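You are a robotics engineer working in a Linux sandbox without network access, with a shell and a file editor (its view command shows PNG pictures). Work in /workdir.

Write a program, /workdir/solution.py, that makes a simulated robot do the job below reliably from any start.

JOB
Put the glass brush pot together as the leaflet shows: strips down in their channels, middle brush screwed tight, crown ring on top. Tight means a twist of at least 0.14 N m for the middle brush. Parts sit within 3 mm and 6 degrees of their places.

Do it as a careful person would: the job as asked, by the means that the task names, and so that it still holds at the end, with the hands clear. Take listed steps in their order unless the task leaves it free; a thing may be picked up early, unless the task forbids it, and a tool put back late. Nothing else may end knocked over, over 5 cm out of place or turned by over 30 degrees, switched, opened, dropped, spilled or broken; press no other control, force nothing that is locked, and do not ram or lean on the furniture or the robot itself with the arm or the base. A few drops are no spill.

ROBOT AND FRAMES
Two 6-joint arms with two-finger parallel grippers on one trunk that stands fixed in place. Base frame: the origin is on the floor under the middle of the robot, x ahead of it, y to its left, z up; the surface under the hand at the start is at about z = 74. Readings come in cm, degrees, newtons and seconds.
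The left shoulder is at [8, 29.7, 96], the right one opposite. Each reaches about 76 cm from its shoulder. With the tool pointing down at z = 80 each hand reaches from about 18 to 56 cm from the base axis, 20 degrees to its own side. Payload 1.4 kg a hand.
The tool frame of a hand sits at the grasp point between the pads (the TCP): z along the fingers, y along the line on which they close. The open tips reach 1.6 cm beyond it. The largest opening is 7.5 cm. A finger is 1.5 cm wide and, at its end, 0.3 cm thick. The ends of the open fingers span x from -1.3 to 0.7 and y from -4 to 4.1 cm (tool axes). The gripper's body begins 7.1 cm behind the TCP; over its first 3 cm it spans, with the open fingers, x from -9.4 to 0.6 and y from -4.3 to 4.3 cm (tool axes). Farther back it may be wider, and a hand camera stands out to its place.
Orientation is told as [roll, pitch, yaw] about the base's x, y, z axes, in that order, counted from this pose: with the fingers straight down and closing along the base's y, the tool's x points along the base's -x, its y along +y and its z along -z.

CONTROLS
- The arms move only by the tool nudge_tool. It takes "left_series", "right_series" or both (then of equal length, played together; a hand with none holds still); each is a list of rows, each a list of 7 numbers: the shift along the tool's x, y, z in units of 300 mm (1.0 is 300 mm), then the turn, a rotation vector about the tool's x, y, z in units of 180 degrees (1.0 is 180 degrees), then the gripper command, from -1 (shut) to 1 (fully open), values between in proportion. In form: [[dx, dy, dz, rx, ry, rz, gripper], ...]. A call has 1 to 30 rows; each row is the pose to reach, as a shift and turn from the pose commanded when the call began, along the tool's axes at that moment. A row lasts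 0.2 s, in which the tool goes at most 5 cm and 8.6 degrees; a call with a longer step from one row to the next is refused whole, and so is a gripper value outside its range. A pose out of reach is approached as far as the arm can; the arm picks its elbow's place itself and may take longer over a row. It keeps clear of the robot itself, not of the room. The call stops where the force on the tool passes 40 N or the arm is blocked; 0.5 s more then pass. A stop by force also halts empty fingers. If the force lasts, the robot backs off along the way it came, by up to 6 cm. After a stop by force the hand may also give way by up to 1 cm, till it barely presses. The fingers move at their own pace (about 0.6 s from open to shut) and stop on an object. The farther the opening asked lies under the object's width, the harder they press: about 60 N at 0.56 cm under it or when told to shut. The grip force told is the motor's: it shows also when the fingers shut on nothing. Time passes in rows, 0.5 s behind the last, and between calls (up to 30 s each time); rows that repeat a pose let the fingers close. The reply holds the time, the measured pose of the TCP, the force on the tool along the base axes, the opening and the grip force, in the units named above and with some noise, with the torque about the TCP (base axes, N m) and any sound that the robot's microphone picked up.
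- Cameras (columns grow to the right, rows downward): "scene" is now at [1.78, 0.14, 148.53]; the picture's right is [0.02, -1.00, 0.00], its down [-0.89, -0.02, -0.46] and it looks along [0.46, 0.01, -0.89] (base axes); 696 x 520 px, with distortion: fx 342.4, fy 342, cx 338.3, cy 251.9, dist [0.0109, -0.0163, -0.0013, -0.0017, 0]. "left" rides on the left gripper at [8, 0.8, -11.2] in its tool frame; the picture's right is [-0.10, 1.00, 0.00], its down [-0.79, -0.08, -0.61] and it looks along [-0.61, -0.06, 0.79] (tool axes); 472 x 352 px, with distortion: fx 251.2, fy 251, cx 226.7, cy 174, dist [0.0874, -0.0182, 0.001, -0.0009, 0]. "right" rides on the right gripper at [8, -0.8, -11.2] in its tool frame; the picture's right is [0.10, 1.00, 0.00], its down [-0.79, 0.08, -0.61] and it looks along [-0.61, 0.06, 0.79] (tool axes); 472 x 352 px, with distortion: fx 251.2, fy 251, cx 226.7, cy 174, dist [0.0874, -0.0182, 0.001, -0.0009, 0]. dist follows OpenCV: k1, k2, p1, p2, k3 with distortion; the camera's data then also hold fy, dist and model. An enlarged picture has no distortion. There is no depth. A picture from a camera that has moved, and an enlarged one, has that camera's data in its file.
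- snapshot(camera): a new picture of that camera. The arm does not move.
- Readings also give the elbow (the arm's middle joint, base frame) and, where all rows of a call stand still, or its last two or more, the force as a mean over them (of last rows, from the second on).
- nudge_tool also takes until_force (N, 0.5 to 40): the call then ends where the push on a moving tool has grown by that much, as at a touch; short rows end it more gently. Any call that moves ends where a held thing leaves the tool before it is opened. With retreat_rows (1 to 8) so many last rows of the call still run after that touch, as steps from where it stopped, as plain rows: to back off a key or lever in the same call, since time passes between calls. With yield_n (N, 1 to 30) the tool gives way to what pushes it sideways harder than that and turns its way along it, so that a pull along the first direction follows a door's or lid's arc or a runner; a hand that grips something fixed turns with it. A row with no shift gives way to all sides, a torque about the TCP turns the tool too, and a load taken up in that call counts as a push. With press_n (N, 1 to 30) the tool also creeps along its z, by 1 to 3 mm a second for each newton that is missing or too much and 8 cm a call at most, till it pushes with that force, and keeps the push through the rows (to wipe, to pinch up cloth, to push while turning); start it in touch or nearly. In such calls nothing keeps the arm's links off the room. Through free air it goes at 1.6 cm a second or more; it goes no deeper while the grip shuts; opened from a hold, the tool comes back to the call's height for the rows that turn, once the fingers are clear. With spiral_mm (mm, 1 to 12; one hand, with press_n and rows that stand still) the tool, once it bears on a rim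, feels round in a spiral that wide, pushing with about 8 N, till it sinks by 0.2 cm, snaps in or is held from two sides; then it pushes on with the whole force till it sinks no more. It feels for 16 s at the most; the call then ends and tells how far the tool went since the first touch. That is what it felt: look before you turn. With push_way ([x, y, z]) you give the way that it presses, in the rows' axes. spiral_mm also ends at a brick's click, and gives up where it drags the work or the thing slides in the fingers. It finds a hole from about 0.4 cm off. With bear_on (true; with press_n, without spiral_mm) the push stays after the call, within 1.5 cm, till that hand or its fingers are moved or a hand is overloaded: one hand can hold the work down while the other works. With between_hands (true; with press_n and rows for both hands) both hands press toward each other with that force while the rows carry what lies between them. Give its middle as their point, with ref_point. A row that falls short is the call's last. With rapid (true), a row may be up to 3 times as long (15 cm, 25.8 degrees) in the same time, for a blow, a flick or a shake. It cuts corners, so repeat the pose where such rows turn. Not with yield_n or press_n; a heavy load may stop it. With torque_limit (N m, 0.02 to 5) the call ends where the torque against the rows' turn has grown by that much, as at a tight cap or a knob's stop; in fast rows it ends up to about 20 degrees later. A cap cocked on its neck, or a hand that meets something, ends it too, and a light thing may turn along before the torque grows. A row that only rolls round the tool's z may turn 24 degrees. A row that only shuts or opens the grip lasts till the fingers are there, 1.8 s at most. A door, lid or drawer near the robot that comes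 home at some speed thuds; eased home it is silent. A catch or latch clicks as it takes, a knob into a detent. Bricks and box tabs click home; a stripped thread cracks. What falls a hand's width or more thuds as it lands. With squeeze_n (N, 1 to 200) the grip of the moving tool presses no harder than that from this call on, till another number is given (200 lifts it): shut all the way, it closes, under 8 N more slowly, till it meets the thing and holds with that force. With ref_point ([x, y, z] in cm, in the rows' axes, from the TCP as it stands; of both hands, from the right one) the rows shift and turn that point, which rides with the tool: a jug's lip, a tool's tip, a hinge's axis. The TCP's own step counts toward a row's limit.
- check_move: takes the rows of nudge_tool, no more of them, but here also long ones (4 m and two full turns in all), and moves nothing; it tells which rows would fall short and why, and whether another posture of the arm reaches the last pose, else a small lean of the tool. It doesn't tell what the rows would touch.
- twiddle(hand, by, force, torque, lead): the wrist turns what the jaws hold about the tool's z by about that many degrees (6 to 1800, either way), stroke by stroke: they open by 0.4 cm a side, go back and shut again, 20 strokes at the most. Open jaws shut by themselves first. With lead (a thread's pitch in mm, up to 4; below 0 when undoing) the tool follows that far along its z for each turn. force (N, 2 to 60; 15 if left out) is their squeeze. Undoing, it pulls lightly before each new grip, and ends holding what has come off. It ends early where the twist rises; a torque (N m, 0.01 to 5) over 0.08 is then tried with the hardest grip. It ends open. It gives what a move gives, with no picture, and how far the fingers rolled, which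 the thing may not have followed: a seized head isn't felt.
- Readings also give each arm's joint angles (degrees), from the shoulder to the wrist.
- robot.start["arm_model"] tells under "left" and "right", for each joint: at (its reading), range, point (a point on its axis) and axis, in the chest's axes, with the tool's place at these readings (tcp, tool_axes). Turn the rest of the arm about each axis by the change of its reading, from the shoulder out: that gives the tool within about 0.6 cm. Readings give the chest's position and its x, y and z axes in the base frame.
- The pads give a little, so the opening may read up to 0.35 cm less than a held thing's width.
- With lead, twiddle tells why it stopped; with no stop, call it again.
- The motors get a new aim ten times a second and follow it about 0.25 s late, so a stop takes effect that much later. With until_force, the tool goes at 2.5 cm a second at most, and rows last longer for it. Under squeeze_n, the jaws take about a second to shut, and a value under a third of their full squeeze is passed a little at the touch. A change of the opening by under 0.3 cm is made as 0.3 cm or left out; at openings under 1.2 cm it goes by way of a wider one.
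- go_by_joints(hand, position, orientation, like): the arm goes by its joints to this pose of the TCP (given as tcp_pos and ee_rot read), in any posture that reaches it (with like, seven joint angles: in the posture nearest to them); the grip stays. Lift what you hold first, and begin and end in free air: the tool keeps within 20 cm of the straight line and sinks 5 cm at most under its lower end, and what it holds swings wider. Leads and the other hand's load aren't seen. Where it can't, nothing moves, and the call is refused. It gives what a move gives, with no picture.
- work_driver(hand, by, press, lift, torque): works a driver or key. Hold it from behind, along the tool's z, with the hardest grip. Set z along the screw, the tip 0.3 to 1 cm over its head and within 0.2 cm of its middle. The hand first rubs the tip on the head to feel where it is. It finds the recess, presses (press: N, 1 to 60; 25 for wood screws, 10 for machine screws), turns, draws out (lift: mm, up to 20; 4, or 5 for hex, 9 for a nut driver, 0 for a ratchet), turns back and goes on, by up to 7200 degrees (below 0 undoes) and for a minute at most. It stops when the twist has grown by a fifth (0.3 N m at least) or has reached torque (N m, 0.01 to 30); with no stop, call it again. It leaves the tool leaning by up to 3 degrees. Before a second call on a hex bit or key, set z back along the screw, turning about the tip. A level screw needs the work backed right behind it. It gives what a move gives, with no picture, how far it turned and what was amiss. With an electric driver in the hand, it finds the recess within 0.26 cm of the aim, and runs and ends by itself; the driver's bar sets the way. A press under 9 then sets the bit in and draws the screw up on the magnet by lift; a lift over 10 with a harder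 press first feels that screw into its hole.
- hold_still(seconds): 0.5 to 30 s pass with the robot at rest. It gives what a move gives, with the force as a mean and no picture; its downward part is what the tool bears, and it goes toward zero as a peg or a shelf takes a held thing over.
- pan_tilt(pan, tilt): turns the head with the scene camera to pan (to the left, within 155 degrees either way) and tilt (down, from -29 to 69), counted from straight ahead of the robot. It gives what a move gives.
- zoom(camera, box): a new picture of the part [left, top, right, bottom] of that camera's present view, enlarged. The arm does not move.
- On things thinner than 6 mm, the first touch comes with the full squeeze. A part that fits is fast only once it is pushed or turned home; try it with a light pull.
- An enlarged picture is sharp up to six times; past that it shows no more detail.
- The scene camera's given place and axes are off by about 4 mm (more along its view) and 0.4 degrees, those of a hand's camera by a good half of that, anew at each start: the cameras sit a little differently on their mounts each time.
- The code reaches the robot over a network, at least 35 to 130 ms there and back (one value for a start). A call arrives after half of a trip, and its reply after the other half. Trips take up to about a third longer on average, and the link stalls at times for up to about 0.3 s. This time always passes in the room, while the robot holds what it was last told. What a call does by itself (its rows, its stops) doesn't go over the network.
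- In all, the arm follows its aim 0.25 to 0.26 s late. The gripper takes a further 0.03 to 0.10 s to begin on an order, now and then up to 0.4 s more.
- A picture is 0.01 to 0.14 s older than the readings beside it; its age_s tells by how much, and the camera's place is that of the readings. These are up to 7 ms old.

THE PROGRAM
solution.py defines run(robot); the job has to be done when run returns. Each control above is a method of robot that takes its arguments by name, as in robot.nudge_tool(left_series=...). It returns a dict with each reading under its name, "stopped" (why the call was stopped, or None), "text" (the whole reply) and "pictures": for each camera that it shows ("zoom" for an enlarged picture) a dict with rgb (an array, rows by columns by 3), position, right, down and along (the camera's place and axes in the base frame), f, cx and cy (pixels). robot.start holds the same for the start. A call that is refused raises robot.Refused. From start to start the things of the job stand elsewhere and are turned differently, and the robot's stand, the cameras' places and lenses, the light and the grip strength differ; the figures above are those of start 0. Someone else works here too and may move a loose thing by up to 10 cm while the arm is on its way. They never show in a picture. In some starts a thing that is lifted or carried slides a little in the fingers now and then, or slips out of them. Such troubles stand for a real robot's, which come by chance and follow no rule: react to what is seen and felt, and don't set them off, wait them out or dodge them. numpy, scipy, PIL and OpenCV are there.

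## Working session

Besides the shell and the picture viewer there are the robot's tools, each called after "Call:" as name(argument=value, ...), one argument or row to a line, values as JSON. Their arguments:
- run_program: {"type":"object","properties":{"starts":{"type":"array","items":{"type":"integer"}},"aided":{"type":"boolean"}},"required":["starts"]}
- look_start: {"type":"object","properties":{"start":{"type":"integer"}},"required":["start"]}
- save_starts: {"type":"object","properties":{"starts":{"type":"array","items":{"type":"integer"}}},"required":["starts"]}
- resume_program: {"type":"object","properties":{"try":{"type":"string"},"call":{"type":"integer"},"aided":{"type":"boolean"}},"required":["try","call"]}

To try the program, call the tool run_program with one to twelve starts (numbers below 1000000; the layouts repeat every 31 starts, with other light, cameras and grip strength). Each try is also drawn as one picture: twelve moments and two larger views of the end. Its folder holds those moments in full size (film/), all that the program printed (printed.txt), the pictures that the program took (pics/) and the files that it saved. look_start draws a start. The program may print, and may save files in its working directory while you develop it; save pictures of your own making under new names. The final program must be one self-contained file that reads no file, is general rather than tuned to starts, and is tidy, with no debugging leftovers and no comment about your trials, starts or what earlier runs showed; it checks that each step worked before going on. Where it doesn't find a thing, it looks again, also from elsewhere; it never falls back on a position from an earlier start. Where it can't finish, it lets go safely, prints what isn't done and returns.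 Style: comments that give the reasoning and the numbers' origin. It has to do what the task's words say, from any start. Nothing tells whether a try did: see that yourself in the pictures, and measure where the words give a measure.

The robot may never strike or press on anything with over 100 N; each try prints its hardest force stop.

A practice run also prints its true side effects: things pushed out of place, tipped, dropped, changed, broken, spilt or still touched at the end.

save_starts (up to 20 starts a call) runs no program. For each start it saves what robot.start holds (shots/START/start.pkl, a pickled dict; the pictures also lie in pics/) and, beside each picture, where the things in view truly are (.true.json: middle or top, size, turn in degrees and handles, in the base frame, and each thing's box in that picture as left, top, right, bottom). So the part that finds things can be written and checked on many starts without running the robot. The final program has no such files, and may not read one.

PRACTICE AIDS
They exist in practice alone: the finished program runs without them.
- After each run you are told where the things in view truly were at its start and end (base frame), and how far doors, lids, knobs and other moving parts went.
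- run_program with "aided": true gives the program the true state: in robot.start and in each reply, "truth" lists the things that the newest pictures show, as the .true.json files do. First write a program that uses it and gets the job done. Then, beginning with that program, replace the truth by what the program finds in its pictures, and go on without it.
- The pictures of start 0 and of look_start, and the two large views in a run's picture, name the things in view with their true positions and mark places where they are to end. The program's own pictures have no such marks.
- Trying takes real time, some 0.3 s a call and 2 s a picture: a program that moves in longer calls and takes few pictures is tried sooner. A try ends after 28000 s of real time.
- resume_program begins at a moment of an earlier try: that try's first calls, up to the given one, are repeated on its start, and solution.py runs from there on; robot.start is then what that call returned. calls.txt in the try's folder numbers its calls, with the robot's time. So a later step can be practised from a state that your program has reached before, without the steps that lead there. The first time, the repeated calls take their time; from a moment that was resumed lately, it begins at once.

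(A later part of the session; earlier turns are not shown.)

```bash
cd /workdir && wc -l src/*.py && cat src/d_parts.py
```

```text
   194 src/a_geometry.py
   180 src/b_arm.py
   407 src/c_vision.py
   262 src/d_parts.py
   268 src/e_rig.py
   347 src/f_survey.py
   265 src/g_plan.py
   323 src/h_job.py
  2246 total

# ---------------------------------------------------------------- the things, measured on enlarged pictures

ALL_ROUND = spin(Z, np.arange(0, 360, 10))


def flat_outline(eye, points, normals):
    """Outline of a level face, from its edge points and the directions out of the face."""
    outward = unit(np.cross(np.cross(normals, UP), points - eye))
    return points, outward * np.sign((outward * normals).sum(1))[:, None]


def circle(radius, z, angles):
    """Edge points of a level circle; a radius below zero makes it a hole's edge."""
    around = spin(Z, angles)[:, :3, 0]
    return around * abs(radius) + z * UP, around * np.sign(radius)


class Pot:
    """Origin in the middle of the rim, x toward one of the six channels."""
    RIM = 87.0
    SLOT = 6.75    # radius of a channel's slot, which is 0.5 deep and 2.5 wide
    FLOOR = -11.2
    POST = 3.3     # top of the post
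    grain = 0.09
    blocks = [tube(6.2, 7.8, -13, 0), tube(-8.8, 8.8, -13, FLOOR), tube(-0.6, 0.6, FLOOR, POST)]

    def __init__(self):
        edges = [circle(7.8, 0, np.arange(0, 60, 3.0)), circle(-7.4, 0, np.linspace(15, 45, 10))]
        # Half a channel's top face, as (from, to, outward, points): the slot's back and side,
        # the lip's two faces and end, and the channel's outer side.
        for start, end, normal, count in [
                ((7.0, 0.15), (7.0, 1.05), (-1, 0), 4), ((6.68, 1.25), (6.9, 1.25), (0, -1), 2),
                ((6.2, 0.98), (6.2, 1.42), (-1, 0), 3), ((6.5, 0.95), (6.5, 1.12), (1, 0), 2),
                ((6.37, 0.8), (6.37, 0.8), (0, -1), 1), ((6.35, 1.56), (7.05, 1.56), (0, 1), 4)]:
            points = np.c_[np.linspace(start, end, count), np.zeros(count)]
            normals = np.tile((*normal, 0), (count, 1))
            edges += [(points * (1, side, 1), normals * (1, side, 1)) for side in (1, -1)]
        six = spin(Z, np.arange(0, 360, 60))
        self.edges = [placed(six, np.vstack(column)).reshape(-1, 3) for column in zip(*edges)]
        self.rim = circle(7.8, 0, np.arange(0, 360, 30))[0]
        self.corners = tube(0, 7.8, self.FLOOR, 0).corners()

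    def outline(self, eye):
        return [(lit_teal, *flat_outline(eye, *self.edges))]


class Grips:
    """Ways to hold a part: the tool's poses in the part's frame, the widths held, and what speaks against each.

    A pinch is (frame, width, cost): the fingers close along the frame's y, and lean about it.
    """

    def __init__(self, part, pinches, leans):
        # The fingertips, whose middle is at x = -0.1, pass the pinched spot by 0.7 or, where that is too deep, 0.35.
        poses, widths, costs = map(np.array, zip(*[
            (spot @ spin(Y, lean) @ TOOL_DOWN @ spin(Z, flip) @ shift(0.1, 0, past - FINGERTIP), width, cost + more)
            for spot, width, cost in pinches for lean in leans for flip in (0, 180) for past, more in ((0.7, 0), (0.35, 1))]))
        shut, wide = (room(part.blocks, placed_balls(poses, hand_balls(widths + more)), -np.inf) for more in (0.3, 2.0))
        # The open fingers arrive up to 0.4 off, and mustn't then come down on the part itself.
        free = (shut > 0) & (wide > 0.35)
        self.poses, self.widths, self.costs = poses[free], widths[free], (costs + 4 * np.maximum(0.6 - wide, 0))[free]

    @cached_property
    def partners(self):
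        """Which two grips two hands can have at once, roughly: every fifth ball stands for the hand."""
        hands = placed_balls(self.poses, hand_balls(self.widths + 2.4)[:, ::5]).astype(np.float32)
        return np.array([ball_gap(hand, hands) > 2.2 for hand in hands])


def rolled_pinches(blocks, z, rolls, cost):
    """Pinches across the blocks at that z, with the hand rolled against their faces.

    One pad then meets an edge, and the other finger's tip a face. The deeper and narrower, the surer.
    """
    section = np.vstack([np.stack(np.meshgrid(*np.linspace(block.low, block.high, 21).T[:2], [z]), -1).reshape(-1, 3)
                         for block in blocks])
    for roll in rolls:
        x, y, _ = placed(spin(Z, -roll), section).T
        edge = max(x[y.argmin()], x[y.argmax()])
        for depth in (0.3, 0.9):
            met = y[x > edge - depth - 0.7]
            yield spin(Z, roll) @ shift(edge - depth, (met.min() + met.max()) / 2, z), np.ptp(met), cost + np.ptp(met) - 2 * depth


class Part:
    """A thing that is searched for and may be gripped.

    blocks are its shape as an obstacle, balls its shape as a load, skins its colours, rests the
    attitudes that it may be found in, and strides how far a search steps (cm, rad; its own axes).
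    seats are its places in the pot's frame; it meets the pot at entry cm above them, and may be
    let go from drop cm above them. A likeness under faint (square cm) is no sign of it, a clear
    view bears out the share clear of its outline, and watched_from is the range of elevations
    from which it is best seen going in.
    """
    count = 1
    floor = TABLE + 0.2  # between the bare table and a tray's floor
    headings = (0, 360)
    grain = 0.09             # how closely its outline follows the model's
    twins = ()               # other poses, in its own frame, in which it looks much the same
    turns = np.eye(4)[None]  # turns about its z that make no difference

    def __init__(self):
        self.corners = np.vstack([block.corners() for block in self.blocks])
        self.corners = self.corners[ConvexHull(self.corners).vertices]
        self.middle = (self.corners.min(0) + self.corners.max(0)) / 2

    def apart(self, pose, other):
        """By how many cm two poses of the part differ, at the corner where it is most."""
        corners = self.corners * ((0, 0, 1) if len(self.turns) > 1 else 1)
        return length(placed(pose, corners) - placed(other, corners)).max()


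class Strip(Part):
    """Origin at the blade's tip, z toward the head, x along the bristles."""
    name, count = "strip", 6
    BLADE = Block((-0.2, -1.2, 0), (0.2, 1.2, 11.4))
    HEAD = Block((-0.52, -1.17, 11.38), (0.74, 1.17, 13.0))
    BRISTLES = Block((0.25, -0.95, 1.7), (2.9, 0.95, 10.1))
    blocks = [BLADE, HEAD, BRISTLES]
    balls = np.vstack([beads((0, y, 0.5), (0, y, 10.5), 0.5, 9) for y in (-0.7, 0.7)] + [
        beads((0.15, -0.5, 12.2), (0.15, 0.5, 12.2), 0.85, 2), beads((1.8, 0, 2.7), (1.8, 0, 9.1), 1.2, 5)])
    # On either edge, on its bristles or its back, propped up half way between, or upright.
    rests = np.concatenate([spin(Y, 90) @ spin(Z, [0, 0, 0, 90, 90, 90, 270, 270, 270, 180, 45, 135, 225, 315]),
                            spin(Y, 20) @ spin(Z, [0, 90, 180, 270])])
    strides = np.array([0.3, 0.3, 1.2, 0.07, 0.07, 0.3])
    twins = [shift(z=13.0) @ spin(X, 180), spin(Z, 90), spin(Z, -90)]
    seats = spin(Z, np.arange(0, 360, 60)) @ shift(Pot.SLOT, 0, Pot.FLOOR) @ spin(Z, 180)
    entry, drop, capture, astray = -Pot.FLOOR, 6.0, (0.08, 0.18), (0.42, 1.3)
    leeway, proud = spread((0.05, 0.05, 1.5), 0.3), 0.25
    faint, clear, watched_from = 3.0, 0.9, (25, 50)

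    def __init__(self):
        super().__init__()
        tip = Block((-0.09, -0.85, 0), (0.09, 0.85, 0.01)).corners()[::2]
        self.solids = [Solid(np.vstack([tip, Block((-0.2, -1.2, 0.8), (0.2, 1.2, 11.4)).corners()])),
                       Solid(self.HEAD.corners())]
        self.tufts = Solid(np.vstack([Block((0.21, -0.75, 1.7), (0.3, 0.75, 10.1)).corners()[[0, 1, 4, 5]],
                                      Block((2.8, -1.15, 1.5), (2.9, 1.15, 10.2)).corners()]))
        self.skins = [Skin(redness, [self.BLADE, self.HEAD], 0.95, screen=self.BRISTLES),
                      Skin(bristliness, [self.BRISTLES], 1.4, worth=0.5, screen=self.BLADE)]
        # By the head, either way; else by the blade's edges, or by its back and the bristles' ends.
        pinches = [(shift(0.11, 0, 12.25) @ spin(Z, 90), 1.3, 0.0), (shift(0.11, 0, 12.25), 2.4, 0.0)]
        for z in (9.0, 6.0, 3.0):
            pinches += [(shift(z=z), 2.4, 1.0), (shift(1.35, 0, z) @ spin(Z, 90), 3.1, 2.0)]
        self.grips = Grips(self, pinches, np.arange(-180, 180, 15))
        # Far out, a hand has to slant outward, and so can't close squarely on a strip that lies across its way.
        rolls = [roll for roll in np.arange(0, 360, 7.5) if roll % 90]
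        pinches = [*rolled_pinches([self.HEAD], 12.25, rolls, 0.0),
                   *rolled_pinches([self.BLADE], 0.25, [roll for roll in rolls if 30 <= roll % 180 <= 150], 1.0)]
        for z in (8.5, 3.5):
            pinches += rolled_pinches([self.BLADE, self.BRISTLES], z, rolls, 0.0)
        self.rough_grips = Grips(self, pinches, np.arange(45, 136, 15))

    def squared(self, grip, gap):
        """A rough grip once the fingers have rolled the strip flat to their pads; their gap tells which way."""
        axis = Y if 1.6 < gap < 2.5 else X
        spot, closing = placed(grip, [(0, 0, 1.0)])[0], grip[:3, Y]
        squared = turn_onto(closing, np.eye(3)[axis] * np.sign(closing[axis]), spot) @ grip
        squared[axis, 3] = 1.35 if gap > 2.5 else 0.0
        return squared

    def outline(self, eye):
        return [(redness, *joint_outline(eye, self.solids, [self.tufts]))]


class Brush(Part):
    """Origin at the mouth of its bore, z toward the knob."""
    name, turns = "middle brush", ALL_ROUND
    KNOB, STEM, BRISTLES = tube(-1.52, 1.52, 12.4, 15.4), tube(-1.15, 1.15, 0, 12.4), tube(-2.52, 2.52, 0.7, 11.3)
    blocks = [KNOB, STEM, BRISTLES]
    balls = np.vstack([beads((0, 0, 2.5), (0, 0, 9.7), 2.6, 4), [(0, 0, 1.0, 1.1), (0, 0, 13.9, 1.7)]])
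    rests = spin(Y, [90, 90, 0])
    strides = np.array([0.5, 0.5, 0.7, 0.12, 0.12, 0.0])
    THREAD = 0.4  # it comes to rest this far above its seat, and is screwed the rest of the way
    seats = ALL_ROUND @ shift(z=Pot.FLOOR)
    entry, drop, capture, astray = Pot.POST - Pot.FLOOR, 4.0, (0.15, 0.15), (1.1, 1.1)
    leeway, proud = spread((0.05, 0.05, 1.0), 0.2), 2 * THREAD
    faint, clear, grain, watched_from = 12.0, 0.6, 0.25, (5, 30)

    def __init__(self):
        super().__init__()
        self.knob, self.stem, self.bristles = (Solid(block.corners()) for block in self.blocks)
        self.skins = [Skin(yellowness, [self.KNOB], 1.0, worth=3.0), Skin(blackness, [self.BRISTLES], 1.6)]
        self.grips = Grips(self, [(shift(z=14.0), 3.0, 0.0)], np.arange(0, 136, 15))

    def outline(self, eye):
        return [(yellowness, *joint_outline(eye, [self.knob], [self.bristles, self.stem])),
                (bushiness, *joint_outline(eye, [self.stem, self.bristles], [self.knob]))]


class Ring(Part):
    """Origin in the middle of its top face."""
    name, turns = "crown ring", ALL_ROUND
    blocks = [tube(5.4, 8.3, -3.1, 0)]
    balls = np.c_[circle(6.85, -1.55, np.arange(0, 360, 15))[0], np.full(24, 1.6)]
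    rests = np.eye(4)[None]
    floor = TABLE + 0.4
    strides = np.array([1.5, 1.5, 0.0, 0.0, 0.0, 0.0])
    seats = ALL_ROUND @ shift(z=2.25)  # on the strips' heads
    entry, drop, capture, astray = 2.6, 0.0, (0.15, 0.15), (0.6, 0.6)
    leeway, proud = spread((0.3, 0.3, 0.6), (3, 3, 1)), 0.5
    faint, clear, watched_from = 25.0, 0.8, (25, 50)

    def __init__(self):
        super().__init__()
        # Its section as (radius, z): up the skirt, over the top with its two chamfers, and into the hole.
        section = np.array([(8.27, -3.07), (8.34, -0.33), (8.09, 0), (5.69, 0), (5.49, -0.45)])
        faces = np.vstack([(0, -1), unit(np.diff(section, axis=0)[:, ::-1] * (1, -1)), (0, -1)])
        self.edges = [placed(spin(Z, np.arange(0, 360, 3)), np.insert(rows, Y, 0, 1)).reshape(-1, 3)
                      for rows in (section, faces[:-1], faces[1:])]
        self.skins = [Skin(whiteness, [tube(5.6, 8.1, -0.01, 0)], 1.2),
                      Skin(whiteness, [tube(3.5, 5.0, -0.31, -0.3), tube(8.7, 9.5, -0.31, -0.3)], 1.5, worth=-0.7)]
        self.grips = Grips(self, [(shift(6.85, 0, -0.9) @ spin(Z, 90), 2.9, 0.0)], np.arange(-50, 51, 10))

    def outline(self, eye):
        points, before, after = self.edges
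        on = ((eye - points) * before).sum(1) * ((eye - points) * after).sum(1) < 0
        outward = unit(np.cross(np.cross(points, UP), points - eye))
        outward *= np.sign((outward * (before + after)).sum(1))[:, None]
        return [(brightness, points[on], outward[on])]


class Tray(Part):
    """Origin on the table under its middle; y is its longer way, on which the fittings stand."""
    rests = np.eye(4)[None]
    strides = np.array([2.0, 2.0, 0.0, 0.0, 0.0, 0.15])

    def __init__(self, fittings):
        floor = Block((-12, -14, 0), (12, 14, 0.4))
        rims = [Block((-12, y - 0.3, 0), (12, y + 0.3, 0.9)) for y in (-13.7, 13.7)]
        rims += [Block((x - 0.3, -14, 0), (x + 0.3, 14, 0.9)) for x in (-11.7, 11.7)]
        self.blocks = [floor] + rims + fittings
        self.fittings = fittings
        super().__init__()
        self.rim = Solid(Block((-12, -14, 0.2), (12, 14, 0.7)).corners(), 0.6)
        self.skins = [Skin(brownness, [Block((-12, -14, 0.5), (12, 14, 0.51))], 2.0),
                      Skin(bristliness, fittings, 1.2, worth=3.0)]

    def outline(self, eye):
        return [(brownness, *self.rim.outline(eye))]


class Leaflet(Part):
    """A white board that leans back; origin in the middle of its foot, y away from the reader."""
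    LEAN = spin(X, -27.5)
    blocks = [Block((-21, 0, 0), (21, 0.5, 29.7)).at(LEAN)]
    rests = np.eye(4)[None]
    headings = (-130, -50)
    strides = np.array([3.0, 3.0, 0.0, 0.0, 0.0, 0.1])

    def __init__(self):
        super().__init__()
        beside = [Block((-21, 0, -3), (21, 0.01, -0.5)), Block((-24, 0, 0), (-21.5, 0.01, 15)),
                  Block((21.5, 0, 0), (24, 0.01, 15))]
        self.skins = [Skin(whiteness, self.blocks, 2.0),
                      Skin(whiteness, [block.at(self.LEAN) for block in beside], 2.0, worth=-1.0)]


POT, STRIP, BRUSH, RING, LEAFLET = Pot(), Strip(), Brush(), Ring(), Leaflet()
STRIP_TRAY = Tray([Block((x - 1.6, y - 0.6, 0.4), (x + 1.6, y + 0.6, 4.4)) for x in (-6.9, 0, 6.9) for y in (-3.7, 7.8)])
RING_TRAY = Tray([Block((-6.5, -9.9, 0.4), (-5.5, -8.9, 5.4))])
```

```bash
cd /workdir && cat src/g_plan.py
```

```text
# ---------------------------------------------------------------- choosing grips

STANDOFF = 6.0  # a hand comes to a grip, and leaves it, this far along its fingers
LIFT = 7.0      # takes a part over the holders, and the brush off its peg
WIDE = 4.0      # the fingers open this much more than its width to leave a part on the table
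SWEEP = 6.0     # length of a stroke that pushes a strip along the table
HANDY = 36.0    # this far from its foot, an arm can close its hand from all sides
HOVER = 2.0     # above its entry a part is first looked at


class Hold:
    """An arm's grip on a part, and how wide its fingers open for it."""

    def __init__(self, arm, pose, width, opening):
        self.arm, self.pose, self.width, self.opening = arm, pose, width, opening


class Planner:
    """Rates grips by the room that they leave. Scores are points, and -inf where a grip can't be had."""

    def __init__(self, rig):
        self.rig, self.bench = rig, rig.bench
        self.mishaps = []  # tool poses at which something went wrong
        self.places_known = {}

    def gaps(self, arm, tools, openings, blocks):
        """The arm's least gap at each pose; beyond the fingers it has to keep 0.6 cm more."""
        balls = arm.balls(arm.solve(tools), np.broadcast_to(openings, tools.shape[:-2]))
        balls[..., 3] += 0.6 * (balls[..., 3] > 1)
        return np.minimum(room(blocks, balls), own_gap(balls) + 1.2)

    def ease(self, arm, tools):
        """Up to three points for joints far from their ends all along a way (the second axis)."""
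        least = joint_room(arm.solve(tools)).min(1)
        return np.where(least > 3, np.minimum(least, 15) / 5, -np.inf)

    def dread(self, tools):
        """Points off for being near an earlier mishap."""
        points = np.zeros(tools.shape[:-2])
        for mishap in self.mishaps:
            cm, degrees = distance(mishap, tools)
            points += 3 * np.exp(-(cm / 3) ** 2 - (degrees / 35) ** 2)
        return points

    def picks(self, arm, thing, grips):
        """For each of the grips, the score of picking the thing up, and the best way to do so."""
        part, blocks = thing.part, self.bench.blocks(without=thing)
        poses = (part.turns[:, None] @ grips.poses).reshape(-1, 4, 4)
        tools, widths = thing.pose @ poses, np.tile(grips.widths, len(part.turns))
        way = tools[:, None] @ shift(z=-np.array([0, 1.5, 3.5, STANDOFF]))
        scores = self.ease(arm, np.concatenate([way, shift(z=LIFT) @ tools[:, None]], 1))
        scores[room([], placed_balls(tools, hand_balls(widths))) < 0] = -np.inf
        # The fingers open as wide as there is room for, by up to 1.2 cm a side, with 0.4 to spare.
        spare, live = np.zeros(len(tools)), np.flatnonzero(scores > -np.inf)
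        for side in (0.2, 0.6, 1.1, 1.6):
            gaps = self.gaps(arm, way[live], widths[live, None] + 2 * side, blocks).min(1, initial=9)
            if side == 0.2:
                scores[live] += 5 * np.minimum(gaps, 0.35)
            live = live[gaps > 0]
            spare[live] = side
        scores = np.where(spare > 0.2, scores + 2.5 * spare - self.dread(tools) - 6 * thing.doubt, -np.inf)
        # What lies under something else had better wait.
        above = [block for other in self.bench.loose if other is not thing for block in other.blocks]
        if room(above, placed_balls(shift(z=np.array([1.5, 3.0])) @ thing.pose, part.balls)).min() < -0.2:
            scores -= 4
        # Between equals, the nearer arm takes it.
        scores -= length(thing.pose[:3, 3] - arm.foot[:3, 3]) / 40
        count = len(grips.poses)
        best = scores.reshape(-1, count).argmax(0) * count + np.arange(count)
        holds = [Hold(arm, poses[k], widths[k], widths[k] + 2 * max(spare[k] - 0.4, 0.4)) for k in best]
        return scores[best] - grips.costs, holds

    def places(self, arm, part, seats, poses, widths):
        """For seats (rows) and grips (columns), the score of putting the part in, and the height to let go at."""
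        heights = np.unique(np.minimum([0.0, 0.7, 1.5, 2.5, 4.0, 6.0], part.drop))
        blocks = self.bench.blocks(loose=False) + [tube(-1.6, 1.6, Pot.FLOOR, 4.2).at(self.bench.pot.pose)] * (part is RING)
        tools = (seats[:, None] @ poses).reshape(-1, 4, 4)
        widths = np.tile(widths, len(seats))
        way = shift(z=np.linspace(part.drop, part.entry + HOVER + 0.5, 3)) @ tools[:, None]
        scores, release = np.full((2, len(tools)), -np.inf)
        ease = self.ease(arm, way)
        live = np.flatnonzero(ease > -np.inf)
        live = live[self.gaps(arm, way[live], widths[live, None], blocks).min(1, initial=9) > 0.2]
        for height in heights[::-1]:
            out = shift(z=height) @ tools[live, None] @ shift(z=-np.array([0, 2.0, STANDOFF]))
            points = np.minimum(ease[live], self.ease(arm, out))
            live, out, points = (values[points > -np.inf] for values in (live, out, points))
            free = self.gaps(arm, out, widths[live, None] + 1.2, blocks).min(1, initial=9) > 0.15
            live = live[free]
            scores[live], release[live] = points[free] - 0.5 * height, height
        # It helps if the head sees the entry past the hand.
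        for index in np.flatnonzero(scores > -np.inf) if part is STRIP else ():
            entry = placed(seats[index // len(poses)], [(0, 0, part.entry), (0, 0, part.entry + 3)])
            scores[index] -= blocked(self.rig.head[:3, 3], entry, arm.balls(arm.solve(way[index, -1]), 2.0)).mean()
        return scores.reshape(len(seats), -1), release.reshape(len(seats), -1)

    def all_places(self, arm, part):
        """places for all seats and grips of a part; they are worked out anew only if the pot has moved."""
        seats, grips = self.bench.pot.pose @ part.seats, part.grips
        key = arm, part, self.bench.pot.pose.tobytes()
        if key not in self.places_known:
            self.places_known[key] = self.places(arm, part, seats, grips.poses, grips.widths)[0]
        return self.places_known[key] - self.dread(seats[:, None] @ grips.poses)

    def onward(self, arm, part, free, passes):
        """all_places for the free seats, if a strip may go from hand to hand so many times first, at four points each."""
        scores, grips = self.all_places(arm, part)[free], part.grips
        if part is not STRIP or not passes:
            return scores
        others = self.onward(self.rig.other(arm), part, free, passes - 1) - grips.costs
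        return np.maximum(scores, np.where(grips.partners, others[:, None], -np.inf).max(2) - 4)

    def prospects(self, thing, free):
        """For each of the free seats, the best score of getting a loose thing there, and the hold to begin with."""
        totals, holds = [], []
        for arm in self.rig.arms:
            scores, its_holds = self.picks(arm, thing, thing.part.grips)
            # At worst, it is laid down at a better place and picked up anew.
            totals.append(scores + np.maximum(self.onward(arm, thing.part, free, 2), -12))
            holds += its_holds
        totals = np.hstack(totals)
        return totals.max(1), [holds[index] for index in totals.argmax(1)]

    def choose(self, part, free):
        """Which loose part to take next, how, and for which of the free seats; None if none can be gripped."""
        things = self.bench.known(part)
        if not things:
            return None
        scores, holds = zip(*(self.prospects(thing, free) for thing in things))
        # Seats are dealt out so that the sum is best, and then the surest pair goes first.
        table = np.maximum(scores, -50)
        row, column = max(zip(*linear_sum_assignment(table, maximize=True)), key=lambda pair: table[pair])
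        return (things[row], holds[row][column], free[column]) if table[row, column] > -50 else None

    def choose_roughly(self, least):
        """A loose strip and a rough grip on it that scores more than the least; or None."""
        choice = None
        for thing in self.bench.known(STRIP):
            for arm in self.rig.arms:
                scores, holds = self.picks(arm, thing, STRIP.rough_grips)
                if scores.max() > least:
                    least, choice = scores.max(), (thing, holds[scores.argmax()])
        return choice

    def sweeps(self, arm, thing):
        """Scores and poses (start, middle, end) of random strokes by which shut fingers push a strip to a handier place."""
        blocks, balls = self.bench.blocks(without=thing), placed_balls(thing.pose, STRIP.balls)
        x, y, _ = balls[:, :3].mean(0) - arm.foot[:3, 3]
        outward = np.degrees(np.arctan2(y, x))
        spots, heights, askew, slants, turns, rolls = self.rig.random.uniform(
            (1.5, 0.6, -50, 0, -50, -120), (11.5, 1.5, 50, 65, 50, 120), (6000, 6)).T
        ways = spin(Z, outward + askew + 180 * (np.hypot(x, y) > HANDY))[:, :3, X]
        tips = placed(thing.pose, np.outer(spots, UP) + (STRIP.middle[X], 0, 0))
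        tips[:, Z] = thing.corners[:, Z].min() + heights
        tools = shift(*tips.T) @ spin(Z, outward + turns) @ spin(Y, -slants) @ spin(Z, rolls) @ TOOL_DOWN @ shift(z=-FINGERTIP)
        # The fingers come down as near behind the strip as they can without touching it.
        behind, near = np.full(len(tools), 1.5), np.ones(len(tools), bool)
        for _ in range(12):
            hands = placed_balls((shift(*-behind * ways.T) @ tools)[near], hand_balls(0.0))
            near[near] = room(thing.blocks, hands, 0) < 0.4
            behind += 0.4 * near
        strokes = shift(*(np.array([0, SWEEP / 2, SWEEP]) - behind[:, None]) * ways.T[..., None]) @ tools[:, None]
        points = self.ease(arm, np.concatenate([strokes, shift(z=LIFT) @ strokes], 1))
        live = np.flatnonzero((points > -np.inf) & ~near)
        # Pushed off its middle, a rod also turns: its radius of gyration is 3.7 cm.
        levers = (spots[live, None] - STRIP.middle[Z]) / 3.7
        moves = (SWEEP - 1) * (1 + levers * (STRIP.balls[:, Z] - STRIP.middle[Z]) / 3.7) / (1 + levers ** 2)
        left = room(blocks, balls + moves[..., None] * np.c_[ways, 0 * spots][live, None], 0)
        gaps = self.gaps(arm, strokes[live], 0.0, blocks).min(1, initial=9)
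        # The lower and nearer the fingertips, the surer they catch the strip.
        scores = points[live] + np.minimum(left, 2) + 2 * np.minimum(gaps, 1) - behind[live] - 2 * heights[live]
        free = (gaps > 0.2) & (left > min(room(blocks, balls, 0), 0) - 0.1) & (abs(ways[live] @ thing.pose[:3, Z]) < 0.7)
        return (scores - self.dread(strokes[live, 0]))[free], strokes[live[free]]

    def choose_sweep(self):
        """A loose strip, an arm, and the start and end of its best stroke; or None."""
        best, choice = -np.inf, None
        for thing in self.bench.known(STRIP):
            for arm in self.rig.arms:
                scores, strokes = self.sweeps(arm, thing)
                if scores.max(initial=-np.inf) > best:
                    best, choice = scores.max(), (thing, arm, *strokes[scores.argmax(), ::2])
        return choice

    def seat_for(self, arm, free, wanted):
        """The seat that the arm can put its part in as it holds it, and the height to let go at; or None."""
        seats = self.bench.pot.pose @ arm.part.seats[free]
        scores, release = self.places(arm, arm.part, seats, inverse(arm.grasp)[None], np.array([arm.gap]))
        scores = scores[:, 0] - self.dread(seats @ inverse(arm.grasp)) + 2 * (np.array(free) == wanted)
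        best = scores.argmax()
        return (free[best], release[best, 0]) if scores[best] > (-2 if arm.part is STRIP else -np.inf) else None

    def meeting(self, giver, free, wanted, passes):
        """Where the giver is to hold its part, and how the other hand takes it there; None if that leads to no seat."""
        part, taker, grips = giver.part, self.rig.other(giver), giver.part.grips
        scores = (self.onward(taker, part, free, passes - 1) + 2 * (np.array(free) == wanted)[:, None]).max(0) - grips.costs
        out = shift(z=-np.array([0, 2.0, STANDOFF]))
        given = placed_balls(inverse(giver.grasp) @ out, hand_balls(np.full(3, giver.gap + 2.0)))
        coming = placed_balls(grips.poses[:, None] @ out, hand_balls(np.tile(grips.widths[:, None] + 2.4, 3)))
        for balls in (given, coming):
            balls[..., 3] += 0.5 * (balls[..., 3] > 1)
        gaps = np.array([min(ball_gap(given[0], balls).min(), ball_gap(given, balls[0]).min()) for balls in coming])
        scores = np.where(gaps > 0.5, scores + np.minimum(gaps, 2.5), -np.inf)
        # The hands meet above the table, so that nothing falls far, and not above the pot.
        random, blocks = self.rig.random, self.bench.blocks()
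        middles = random.uniform((32, -12, TABLE + 10), (56, 32, TABLE + 26), (12000, 3))
        middles = middles[length((middles - self.bench.pot.pose[:3, 3])[:, :2]) > 14]
        poses = frame(Rotation.random(len(middles), random).as_matrix(), middles) @ shift(*-part.middle)
        giving = self.ease(giver, (poses @ inverse(giver.grasp))[:, None] @ out[::2])
        poses, giving = poses[giving > 0], giving[giving > 0]
        for grip in [grip for grip in np.argsort(-scores)[:60] if scores[grip] > -np.inf]:
            tools = poses @ grips.poses[grip]
            points = giving + self.ease(taker, tools[:, None] @ out[::2]) - self.dread(tools) - poses[:, 2, 3] / 15
            for best in [best for best in np.argsort(-points)[:40] if points[best] > -np.inf]:
                arms = [arm.balls(arm.solve(tool @ out[::2]), 4.0)
                        for arm, tool in ((giver, poses[best] @ inverse(giver.grasp)), (taker, tools[best]))]
                apart = min(ball_gap(a[:, None, :11], b).min() for a, b in (arms, arms[::-1]))
                clear = min(room(blocks, np.vstack(arms)).min(), room(blocks, placed_balls(poses[best], part.balls)))
                if min(apart, clear, own_gap(np.vstack(arms)).min() + 2) > 2.5:
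                    return poses[best], Hold(taker, grips.poses[grip], grips.widths[grip], grips.widths[grip] + 2.4)
        return None

    def resting_place(self, arm, free):
        """The tool's pose that lays the arm's part down just above the table, where it is easily got to a free seat."""
        part, random, blocks = arm.part, self.rig.random, self.bench.blocks()
        poses = shift(*random.uniform((31, -42), (54, 42), (9000, 2)).T) @ spin(Z, random.uniform(0, 360, 9000))
        poses = poses @ random.choice([rest for rest in part.rests if part is RING or rest[Z, Z] < 0.1], 9000)
        poses = poses @ shift(*-part.middle)
        poses[:, Z, 3] += TABLE + 1.0 - placed(poses, part.corners)[..., Z].min(-1)
        tools = poses @ inverse(arm.grasp)
        way = np.stack([tools, tools @ shift(z=-STANDOFF), shift(z=LIFT) @ tools], 1)
        # The fingers are side by side, and open so wide that a part can't stay wedged between them.
        live = np.flatnonzero((self.ease(arm, way) > 1) & (abs(tools[:, Z, Y]) < 0.35))[:1000]
        gaps = np.minimum(self.gaps(arm, way[live], arm.gap + WIDE, blocks).min(1, initial=9) * 3,
                          room(blocks, placed_balls(poses[live], part.balls), floor=0))
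        if not len(live) or gaps.max() < 0:
            raise Setback(f"there is no place to lay the {part.name} down")
        away = length((placed(poses[live], [part.middle])[:, 0] - arm.foot[:3, 3])[:, :2])
        points = np.where(gaps < 0, -np.inf, np.minimum(gaps, 4) - abs(away - HANDY) / 4)
        best = max(np.argsort(-points)[:12], key=lambda k: points[k] + max(
            self.prospects(Thing(part, shift(z=-1.0) @ poses[live[k]]), free)[0].max(), -50))
        return tools[live[best]]

    def stroke(self, brush):
        """The arm that can turn the seated brush farthest at one go, and its tool's poses along that stroke."""
        grips, blocks, strokes = BRUSH.grips, self.bench.blocks(without=brush), []
        clockwise = shift(z=BRUSH.THREAD / 2) @ self.bench.pot.pose @ BRUSH.seats[::-1]
        for arm in self.rig.arms:
            for grip, cost in zip(grips.poses, grips.costs):
                tools = clockwise @ grip
                way = tools[:, None] @ shift(z=-np.array([0, STANDOFF]))
                points = self.ease(arm, way) - self.dread(tools)
                live = np.flatnonzero(points > -np.inf)
                points[live[self.gaps(arm, way[live], 5.5, blocks).min(1, initial=9) < 0.3]] = -np.inf
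                for steps in (12, 9, 6, 4):
                    windows = (np.arange(len(tools))[:, None] + np.arange(steps + 1)) % len(tools)
                    best = windows[points[windows].min(1).argmax()]
                    # The steeper the hand, the smaller the circle that it has to go round.
                    strokes.append((points[best].min() + steps - 3 * cost - 2 * grip[2, 2], arm, tools[best]))
        score, arm, tools = max(strokes, key=lambda stroke: stroke[0])
        if score == -np.inf:
            raise Setback("no hand can turn the middle brush")
        return arm, tools
```

```bash
cd /workdir && cat src/h_job.py
```

```text
# ---------------------------------------------------------------- the job

# The stop on torque counts from the start of a stroke, where the reading is off by up to 0.1 N m;
# 0.3 leaves the 0.14 that is asked for well behind even then.
TIGHT = 0.3
ROUGH_LEAST = 2.5  # a rough grip of fewer points is shallow and has little room to open
FUMBLES = 3  # a part that has failed to go in so often as it is held gets a fresh start on the table


class Job:
    """The steps of the leaflet, each checked before the next."""

    def __init__(self, robot):
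        self.bench = Bench()
        self.rig = Rig(robot, self.bench)
        self.surveyor, self.planner = Surveyor(self.rig), Planner(self.rig)
        self.attempt = None  # the tool's pose that the present step is after
        self.fumbles = 0     # how often the part now held has been tried
        self.free = []       # the seats that are left for it
        self.undone = ["strips down in their channels", "middle brush on its post", "middle brush tight", "crown ring on top"]

    def do(self):
        self.persist(self.surveyor.settle_in, 3)
        # These two are in the arms' way from the start.
        for part in (BRUSH, RING):
            self.persist(lambda: self.surveyor.update(part, 1), 3)
        for step, setbacks in ((lambda: self.fit_all(STRIP), 20), (lambda: self.fit_all(BRUSH), 8),
                               (self.tighten, 4), (lambda: self.fit_all(RING), 8)):
            self.persist(step, setbacks)
            self.undone.pop(0)

    def persist(self, step, setbacks):
        """Do a step, mending so many setbacks on the way."""
        for count in range(setbacks + 1):
            try:
                if count:
                    self.draw_back()
                return step()
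            except Setback as why:
                print(f"Setback: {why}.")
                if count == setbacks:
                    raise Impasse from why
                if self.attempt is not None:
                    self.planner.mishaps.append(self.attempt)
                    self.attempt = None

    @property
    def holder(self):
        return next((arm for arm in self.rig.arms if arm.part), None)

    def draw_back(self):
        """After a setback: lift a held part clear, take empty hands off what they are at, and park them."""
        rig = self.rig
        for arm in sorted(rig.arms, key=lambda arm: arm.part is not None):
            if arm.part:
                self.lift(arm, 0)
            elif arm.engaged:
                self.let_go(arm)
        for arm in rig.arms:
            if self.holder and not arm.part:
                rig.travel(arm, arm.parked)

    def take(self, hold, thing, rough=False):
        """Close a hand on a thing, which lies on the table or is in the other hand."""
        rig, arm, part = self.rig, hold.arm, thing.part
        self.attempt, arm.opening = thing.pose @ hold.pose, hold.opening
        rig.travel(arm, arm.solve(self.attempt @ shift(z=-STANDOFF)))
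        # A last look from close by takes out the arm's errors, and shows whether the thing is still there.
        pictures = [rig.picture(arm, thing.corners, 2.0)]
        giver = rig.other(arm)
        covariance = carried(spread(0.35, 3), shift(*part.middle))
        if giver.part:
            pictures.append(rig.picture(None, thing.corners, 2.0))
            covariance = carried(spread(0.5, (3, 8, 3)), inverse(giver.grasp))
        found = self.surveyor.recognise(part, pictures, thing.pose, covariance, thing, slack=0.3)
        if found.share < 0.45 * part.clear or (not giver.part and part.apart(found.pose, thing.pose) > 1.8):
            raise Setback(f"the {part.name} isn't where it was")
        if giver.part:
            giver.grasp = inverse(giver.tool) @ found.pose
        # A rough grip turns the strip as it closes, onto any of its widths; a hard one would flip it away.
        widths, squeeze = ((0.7, 3.1), 20) if rough else ((hold.width, hold.width), 200)
        self.close_on(arm, found.pose @ hold.pose, widths, squeeze)
        arm.part, giver.part = part, None
        arm.grasp = inverse(part.squared(hold.pose, arm.gap) if rough else hold.pose)

    def close_on(self, arm, tool, widths, squeeze):
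        """From the standoff, go in along the fingers and shut them on something between two widths."""
        rig, arm.engaged = self.rig, True
        rig.reach(arm, tool @ shift(z=-2.5), (0.25, 0.2, 0.5))
        rig.reach(arm, tool, 0.15, pace=1.0)
        rig.grip(arm, 0, squeeze_n=squeeze)
        # The pads give by up to 0.35.
        if not widths[0] - 0.5 < arm.gap < widths[1] + 0.35:
            raise Setback(f"the fingers closed to {arm.gap:.1f} cm on something {widths[1]:.1f} cm wide")

    def let_go(self, arm, by=1.4):
        """Open the fingers a little and draw them back."""
        arm.part = None
        if arm.opening == 0:
            self.rig.grip(arm, arm.gap + by)
        arm.engaged = False
        self.rig.line(arm, arm.tool @ shift(z=-STANDOFF))

    def lift(self, arm, height):
        """Raise the held part by that much, and in any case off the table and out of the pot."""
        held = Thing(arm.part, arm.tool @ arm.grasp)
        clear = Pot.RIM + (Pot.POST if arm.part is not STRIP else 0) + HOVER if self.bench.in_pot(held) else TABLE + 5
        height = max(height, clear - held.corners[:, Z].min())
        if height > 0.3 and self.rig.line(arm, shift(z=height) @ arm.tool):
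            raise Setback(f"the {arm.part.name} didn't come along")

    def pick_up(self, part):
        """Take the loose part that is easiest to get to one of the free seats; tell which seat, if one is meant."""
        planner = self.planner
        for _ in range(5):
            self.surveyor.update(part, min(len(self.free), part.count))
            choice = planner.choose(part, self.free)
            if choice:
                self.fetch(*choice[:2])
                return choice[2]
            if part is STRIP:
                choice = planner.choose_roughly(ROUGH_LEAST)
                sweep = None if choice else planner.choose_sweep()
                if sweep:
                    self.sweep(*sweep)
                    continue
                choice = choice or planner.choose_roughly(-np.inf)
            if choice:
                self.fetch(*choice, rough=True)
                return None
            # Perhaps they were seen wrongly: they are searched for anew.
            self.bench.loose = [thing for thing in self.bench.loose if thing.part is not part]
        print(f"No {part.name} is to be found within reach.")
        raise Impasse

    def sweep(self, thing, arm, start, end):
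        """Push a strip along the table with shut fingers. Where it ends up is left to the next look."""
        rig, arm.opening, self.attempt = self.rig, 0.0, start
        rig.travel(rig.other(arm), rig.other(arm).parked)
        rig.travel(arm, arm.solve(shift(z=LIFT) @ start))
        self.bench.loose.remove(thing)
        arm.engaged = True
        rig.reach(arm, shift(z=2.5) @ start, 0.3)
        rig.reach(arm, start, 0.3, pace=1.0)
        rig.line(arm, end, pace=0.7)
        rig.line(arm, shift(z=LIFT) @ end)
        arm.engaged = False

    def fetch(self, thing, hold, rough=False):
        self.rig.travel(self.rig.other(hold.arm), self.rig.other(hold.arm).parked)
        try:
            self.take(hold, thing, rough)
        finally:
            self.bench.loose.remove(thing)
        self.fumbles = 0
        self.lift(hold.arm, LIFT)

    def pass_on(self, pose, hold):
        """Hold the part out at that pose, and give it to the other hand."""
        rig, giver = self.rig, self.holder
        rig.travel(giver, giver.solve(pose @ inverse(giver.grasp)))
        self.take(hold, Thing(giver.part, giver.tool @ giver.grasp))
        self.let_go(giver, 2.2)
        rig.travel(giver, giver.parked)

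    def get_ready(self, wanted):
        """Pass the held part from hand to hand till it is held fit for a seat; tell that seat and the release height."""
        for passes in (3, 2, 1, 0):
            choice = self.planner.seat_for(self.holder, self.free, wanted)
            if choice or not passes or self.holder.part is not STRIP:
                return choice
            meeting = self.planner.meeting(self.holder, self.free, wanted, passes)
            if not meeting:
                return None
            self.pass_on(*meeting)

    def lay_down(self):
        rig, arm = self.rig, self.holder
        tool = self.planner.resting_place(arm, self.free)
        rig.travel(arm, arm.solve(shift(z=LIFT) @ tool))
        rig.line(arm, tool, pace=1.0)
        self.let_go(arm, WIDE)

    def fit_all(self, part):
        """Fill the part's seats. Which are filled is never taken on trust, but seen anew after each part."""
        for _ in range(3 * part.count + 2):
            free = self.surveyor.find_seated(part)
            if not free:
                return
            # What is round may go on at any of its turns.
            self.free = free if part is STRIP else list(range(len(part.seats)))
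            wanted = None if self.holder else self.pick_up(part)
            self.fumbles += 1
            choice = self.get_ready(wanted) if self.fumbles <= FUMBLES else None
            if choice:
                self.put_in(self.holder, self.bench.pot.pose @ part.seats[choice[0]], choice[1])
            else:
                self.lay_down()
        raise Setback(f"the {part.name} doesn't stay in its place")

    def line_up(self, arm, entry):
        """Bring the part to 0.6 cm above its entry, and on the seat's axis as two cameras see it."""
        goal, tolerance = shift(z=0.6) @ entry, np.r_[arm.part.capture, 0.25]
        for _ in range(5):
            self.rig.reach(arm, goal @ inverse(arm.grasp), 0.7 * tolerance, pace=0.7)
            miss = to_twist(inverse(goal) @ self.surveyor.see_held(arm, (MEASURED, GRIPPED, SLID))[0].pose)
            if (abs(miss) < np.r_[1.3 * tolerance, np.radians((1.5, 1.5, 2.5))]).all():
                return
        raise Setback(f"the {arm.part.name} doesn't come to rest over its place")

    def enter(self, arm, entry):
        """Lower the lined-up part about 2 cm past its entry, and tell whether it has gone in."""
        rig, part, grasp = self.rig, arm.part, arm.grasp

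        def offset():
            return (inverse(entry) @ arm.tool @ grasp)[:3, 3]

        # A joint that sticks takes the part aside, so it is steered in short steps till it is caught.
        # Should it stand on the rim instead, these steps press the soft arm on with 6 N at most.
        pushes = 0
        for _ in range(16):
            *aside, height = offset()
            if height < -0.25 or pushes == 7:
                break
            push = height > 0.55 or (np.abs(aside) < 1.3 * np.array(part.capture)).all()
            rig.steer(arm, shift(z=height - 0.4 * push) @ entry @ inverse(grasp))
            pushes += push
        if offset()[Z] >= -0.25:
            return False
        # A strip may bind where its taper ends; a second push then takes it through.
        for _ in range(2):
            if offset()[Z] > -1.3 and rig.line(arm, shift(z=-2.2) @ entry @ inverse(grasp), 0.6):
                return False
        seen = (inverse(entry) @ self.surveyor.see_held(arm, (GRIPPED, SLID))[0].pose)[:3, 3]
        if seen[Z] > -1.1 or (abs(seen[:2]) > part.astray).any():
            return False
        # The grasp was measured better while all of the part was in view.
        arm.grasp = grasp
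        return True

    def put_in(self, arm, seat, release):
        """Enter the part, lower it to the release height and let it slide home."""
        rig, part = self.rig, arm.part
        self.attempt, entry = seat @ inverse(arm.grasp), shift(z=part.entry) @ seat
        rig.travel(arm, arm.solve(shift(z=HOVER) @ entry @ inverse(arm.grasp)))
        self.surveyor.check_pot()
        for _ in range(2):
            self.surveyor.measure_grasp(arm, seat)
            self.line_up(arm, entry)
            self.surveyor.check_pot()
            if self.enter(arm, entry):
                break
            self.lift(arm, 0)
        else:
            raise Setback(f"the {part.name} missed its place")
        if rig.line(arm, shift(z=release + BRUSH.THREAD * (part is BRUSH)) @ seat @ inverse(arm.grasp), 1.0):
            raise Setback(f"the {part.name} met something on its way in")
        self.let_go(arm)
        self.bench.seated.append(Thing(part, seat))
        self.attempt = None

    def tighten(self):
        """Turn the knob clockwise stroke by stroke, till a stroke with a fresh grip is stopped by the torque at once.

        A hand can't stand upright over the pot, so it goes round the post's axis aslant.
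        """
        self.fit_all(BRUSH)
        rig, pot = self.rig, self.bench.pot.pose
        brush = next(thing for thing in self.bench.seated if thing.part is BRUSH)
        arm, tools = self.planner.stroke(brush)
        span, width = 10 * (len(tools) - 1), BRUSH.grips.widths[0]

        def go_round(degrees, down, pace, **options):
            start, lead = arm.tool, arm.aim - arm.joints
            stopped = rig.glide(arm, lambda shares: lead + arm.solve(
                pot @ shift(z=-down * np.minimum(4 * shares, 1)) @ spin(Z, degrees * shares) @ inverse(pot) @ start), pace, **options)
            return stopped, distance(start, arm.tool)[1]

        self.attempt, arm.opening = tools[0], width + 2.4
        rig.travel(arm, arm.solve(tools[0] @ shift(z=-STANDOFF)))
        self.surveyor.check_pot()
        self.close_on(arm, tools[0], (width, width), 25)
        # The thread is about three turns long; five are allowed for.
        for _ in range(5 * 360 // span):
            # Aimed 0.3 lower, the soft arm bears on the thread with about 1 N.
            stopped, turned = go_round(-span, 0.3, 3, torque_limit=TIGHT)
            if stopped and "torque" not in stopped:
                raise Setback(f"the hand was stopped as it turned the knob ({stopped})")
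            # The soft wrist winds up by as much as 15 degrees before the twist is reached.
            if stopped and turned < 20:
                break
            rig.grip(arm, width + 2.4)
            go_round(turned, 0, 6)
            rig.reach(arm, tools[0], 0.2)
            rig.grip(arm, 0)
        else:
            raise Setback("the middle brush doesn't get tight")
        self.let_go(arm, 2.4)
        self.attempt = None
        self.surveyor.find_seated(BRUSH)
        if not any(thing.part is BRUSH and thing.pose[Z, 3] < Pot.RIM + Pot.FLOOR + 0.25 for thing in self.bench.seated):
            raise Setback("the middle brush is tight before it is down")

    def wind_up(self):
        """Leave nothing in the hands, and the hands clear of everything."""
        for step in (self.draw_back, self.lay_down, self.rig.park):
            try:
                if self.holder or step != self.lay_down:
                    step()
            except Setback as why:
                print(f"Setback: {why}.")


def run(robot):
    job = Job(robot)
    try:
        job.do()
        print("The brush pot is put together.")
    except Impasse:
        job.wind_up()
        print("Not done: " + "; ".join(job.undone) + ".")
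```

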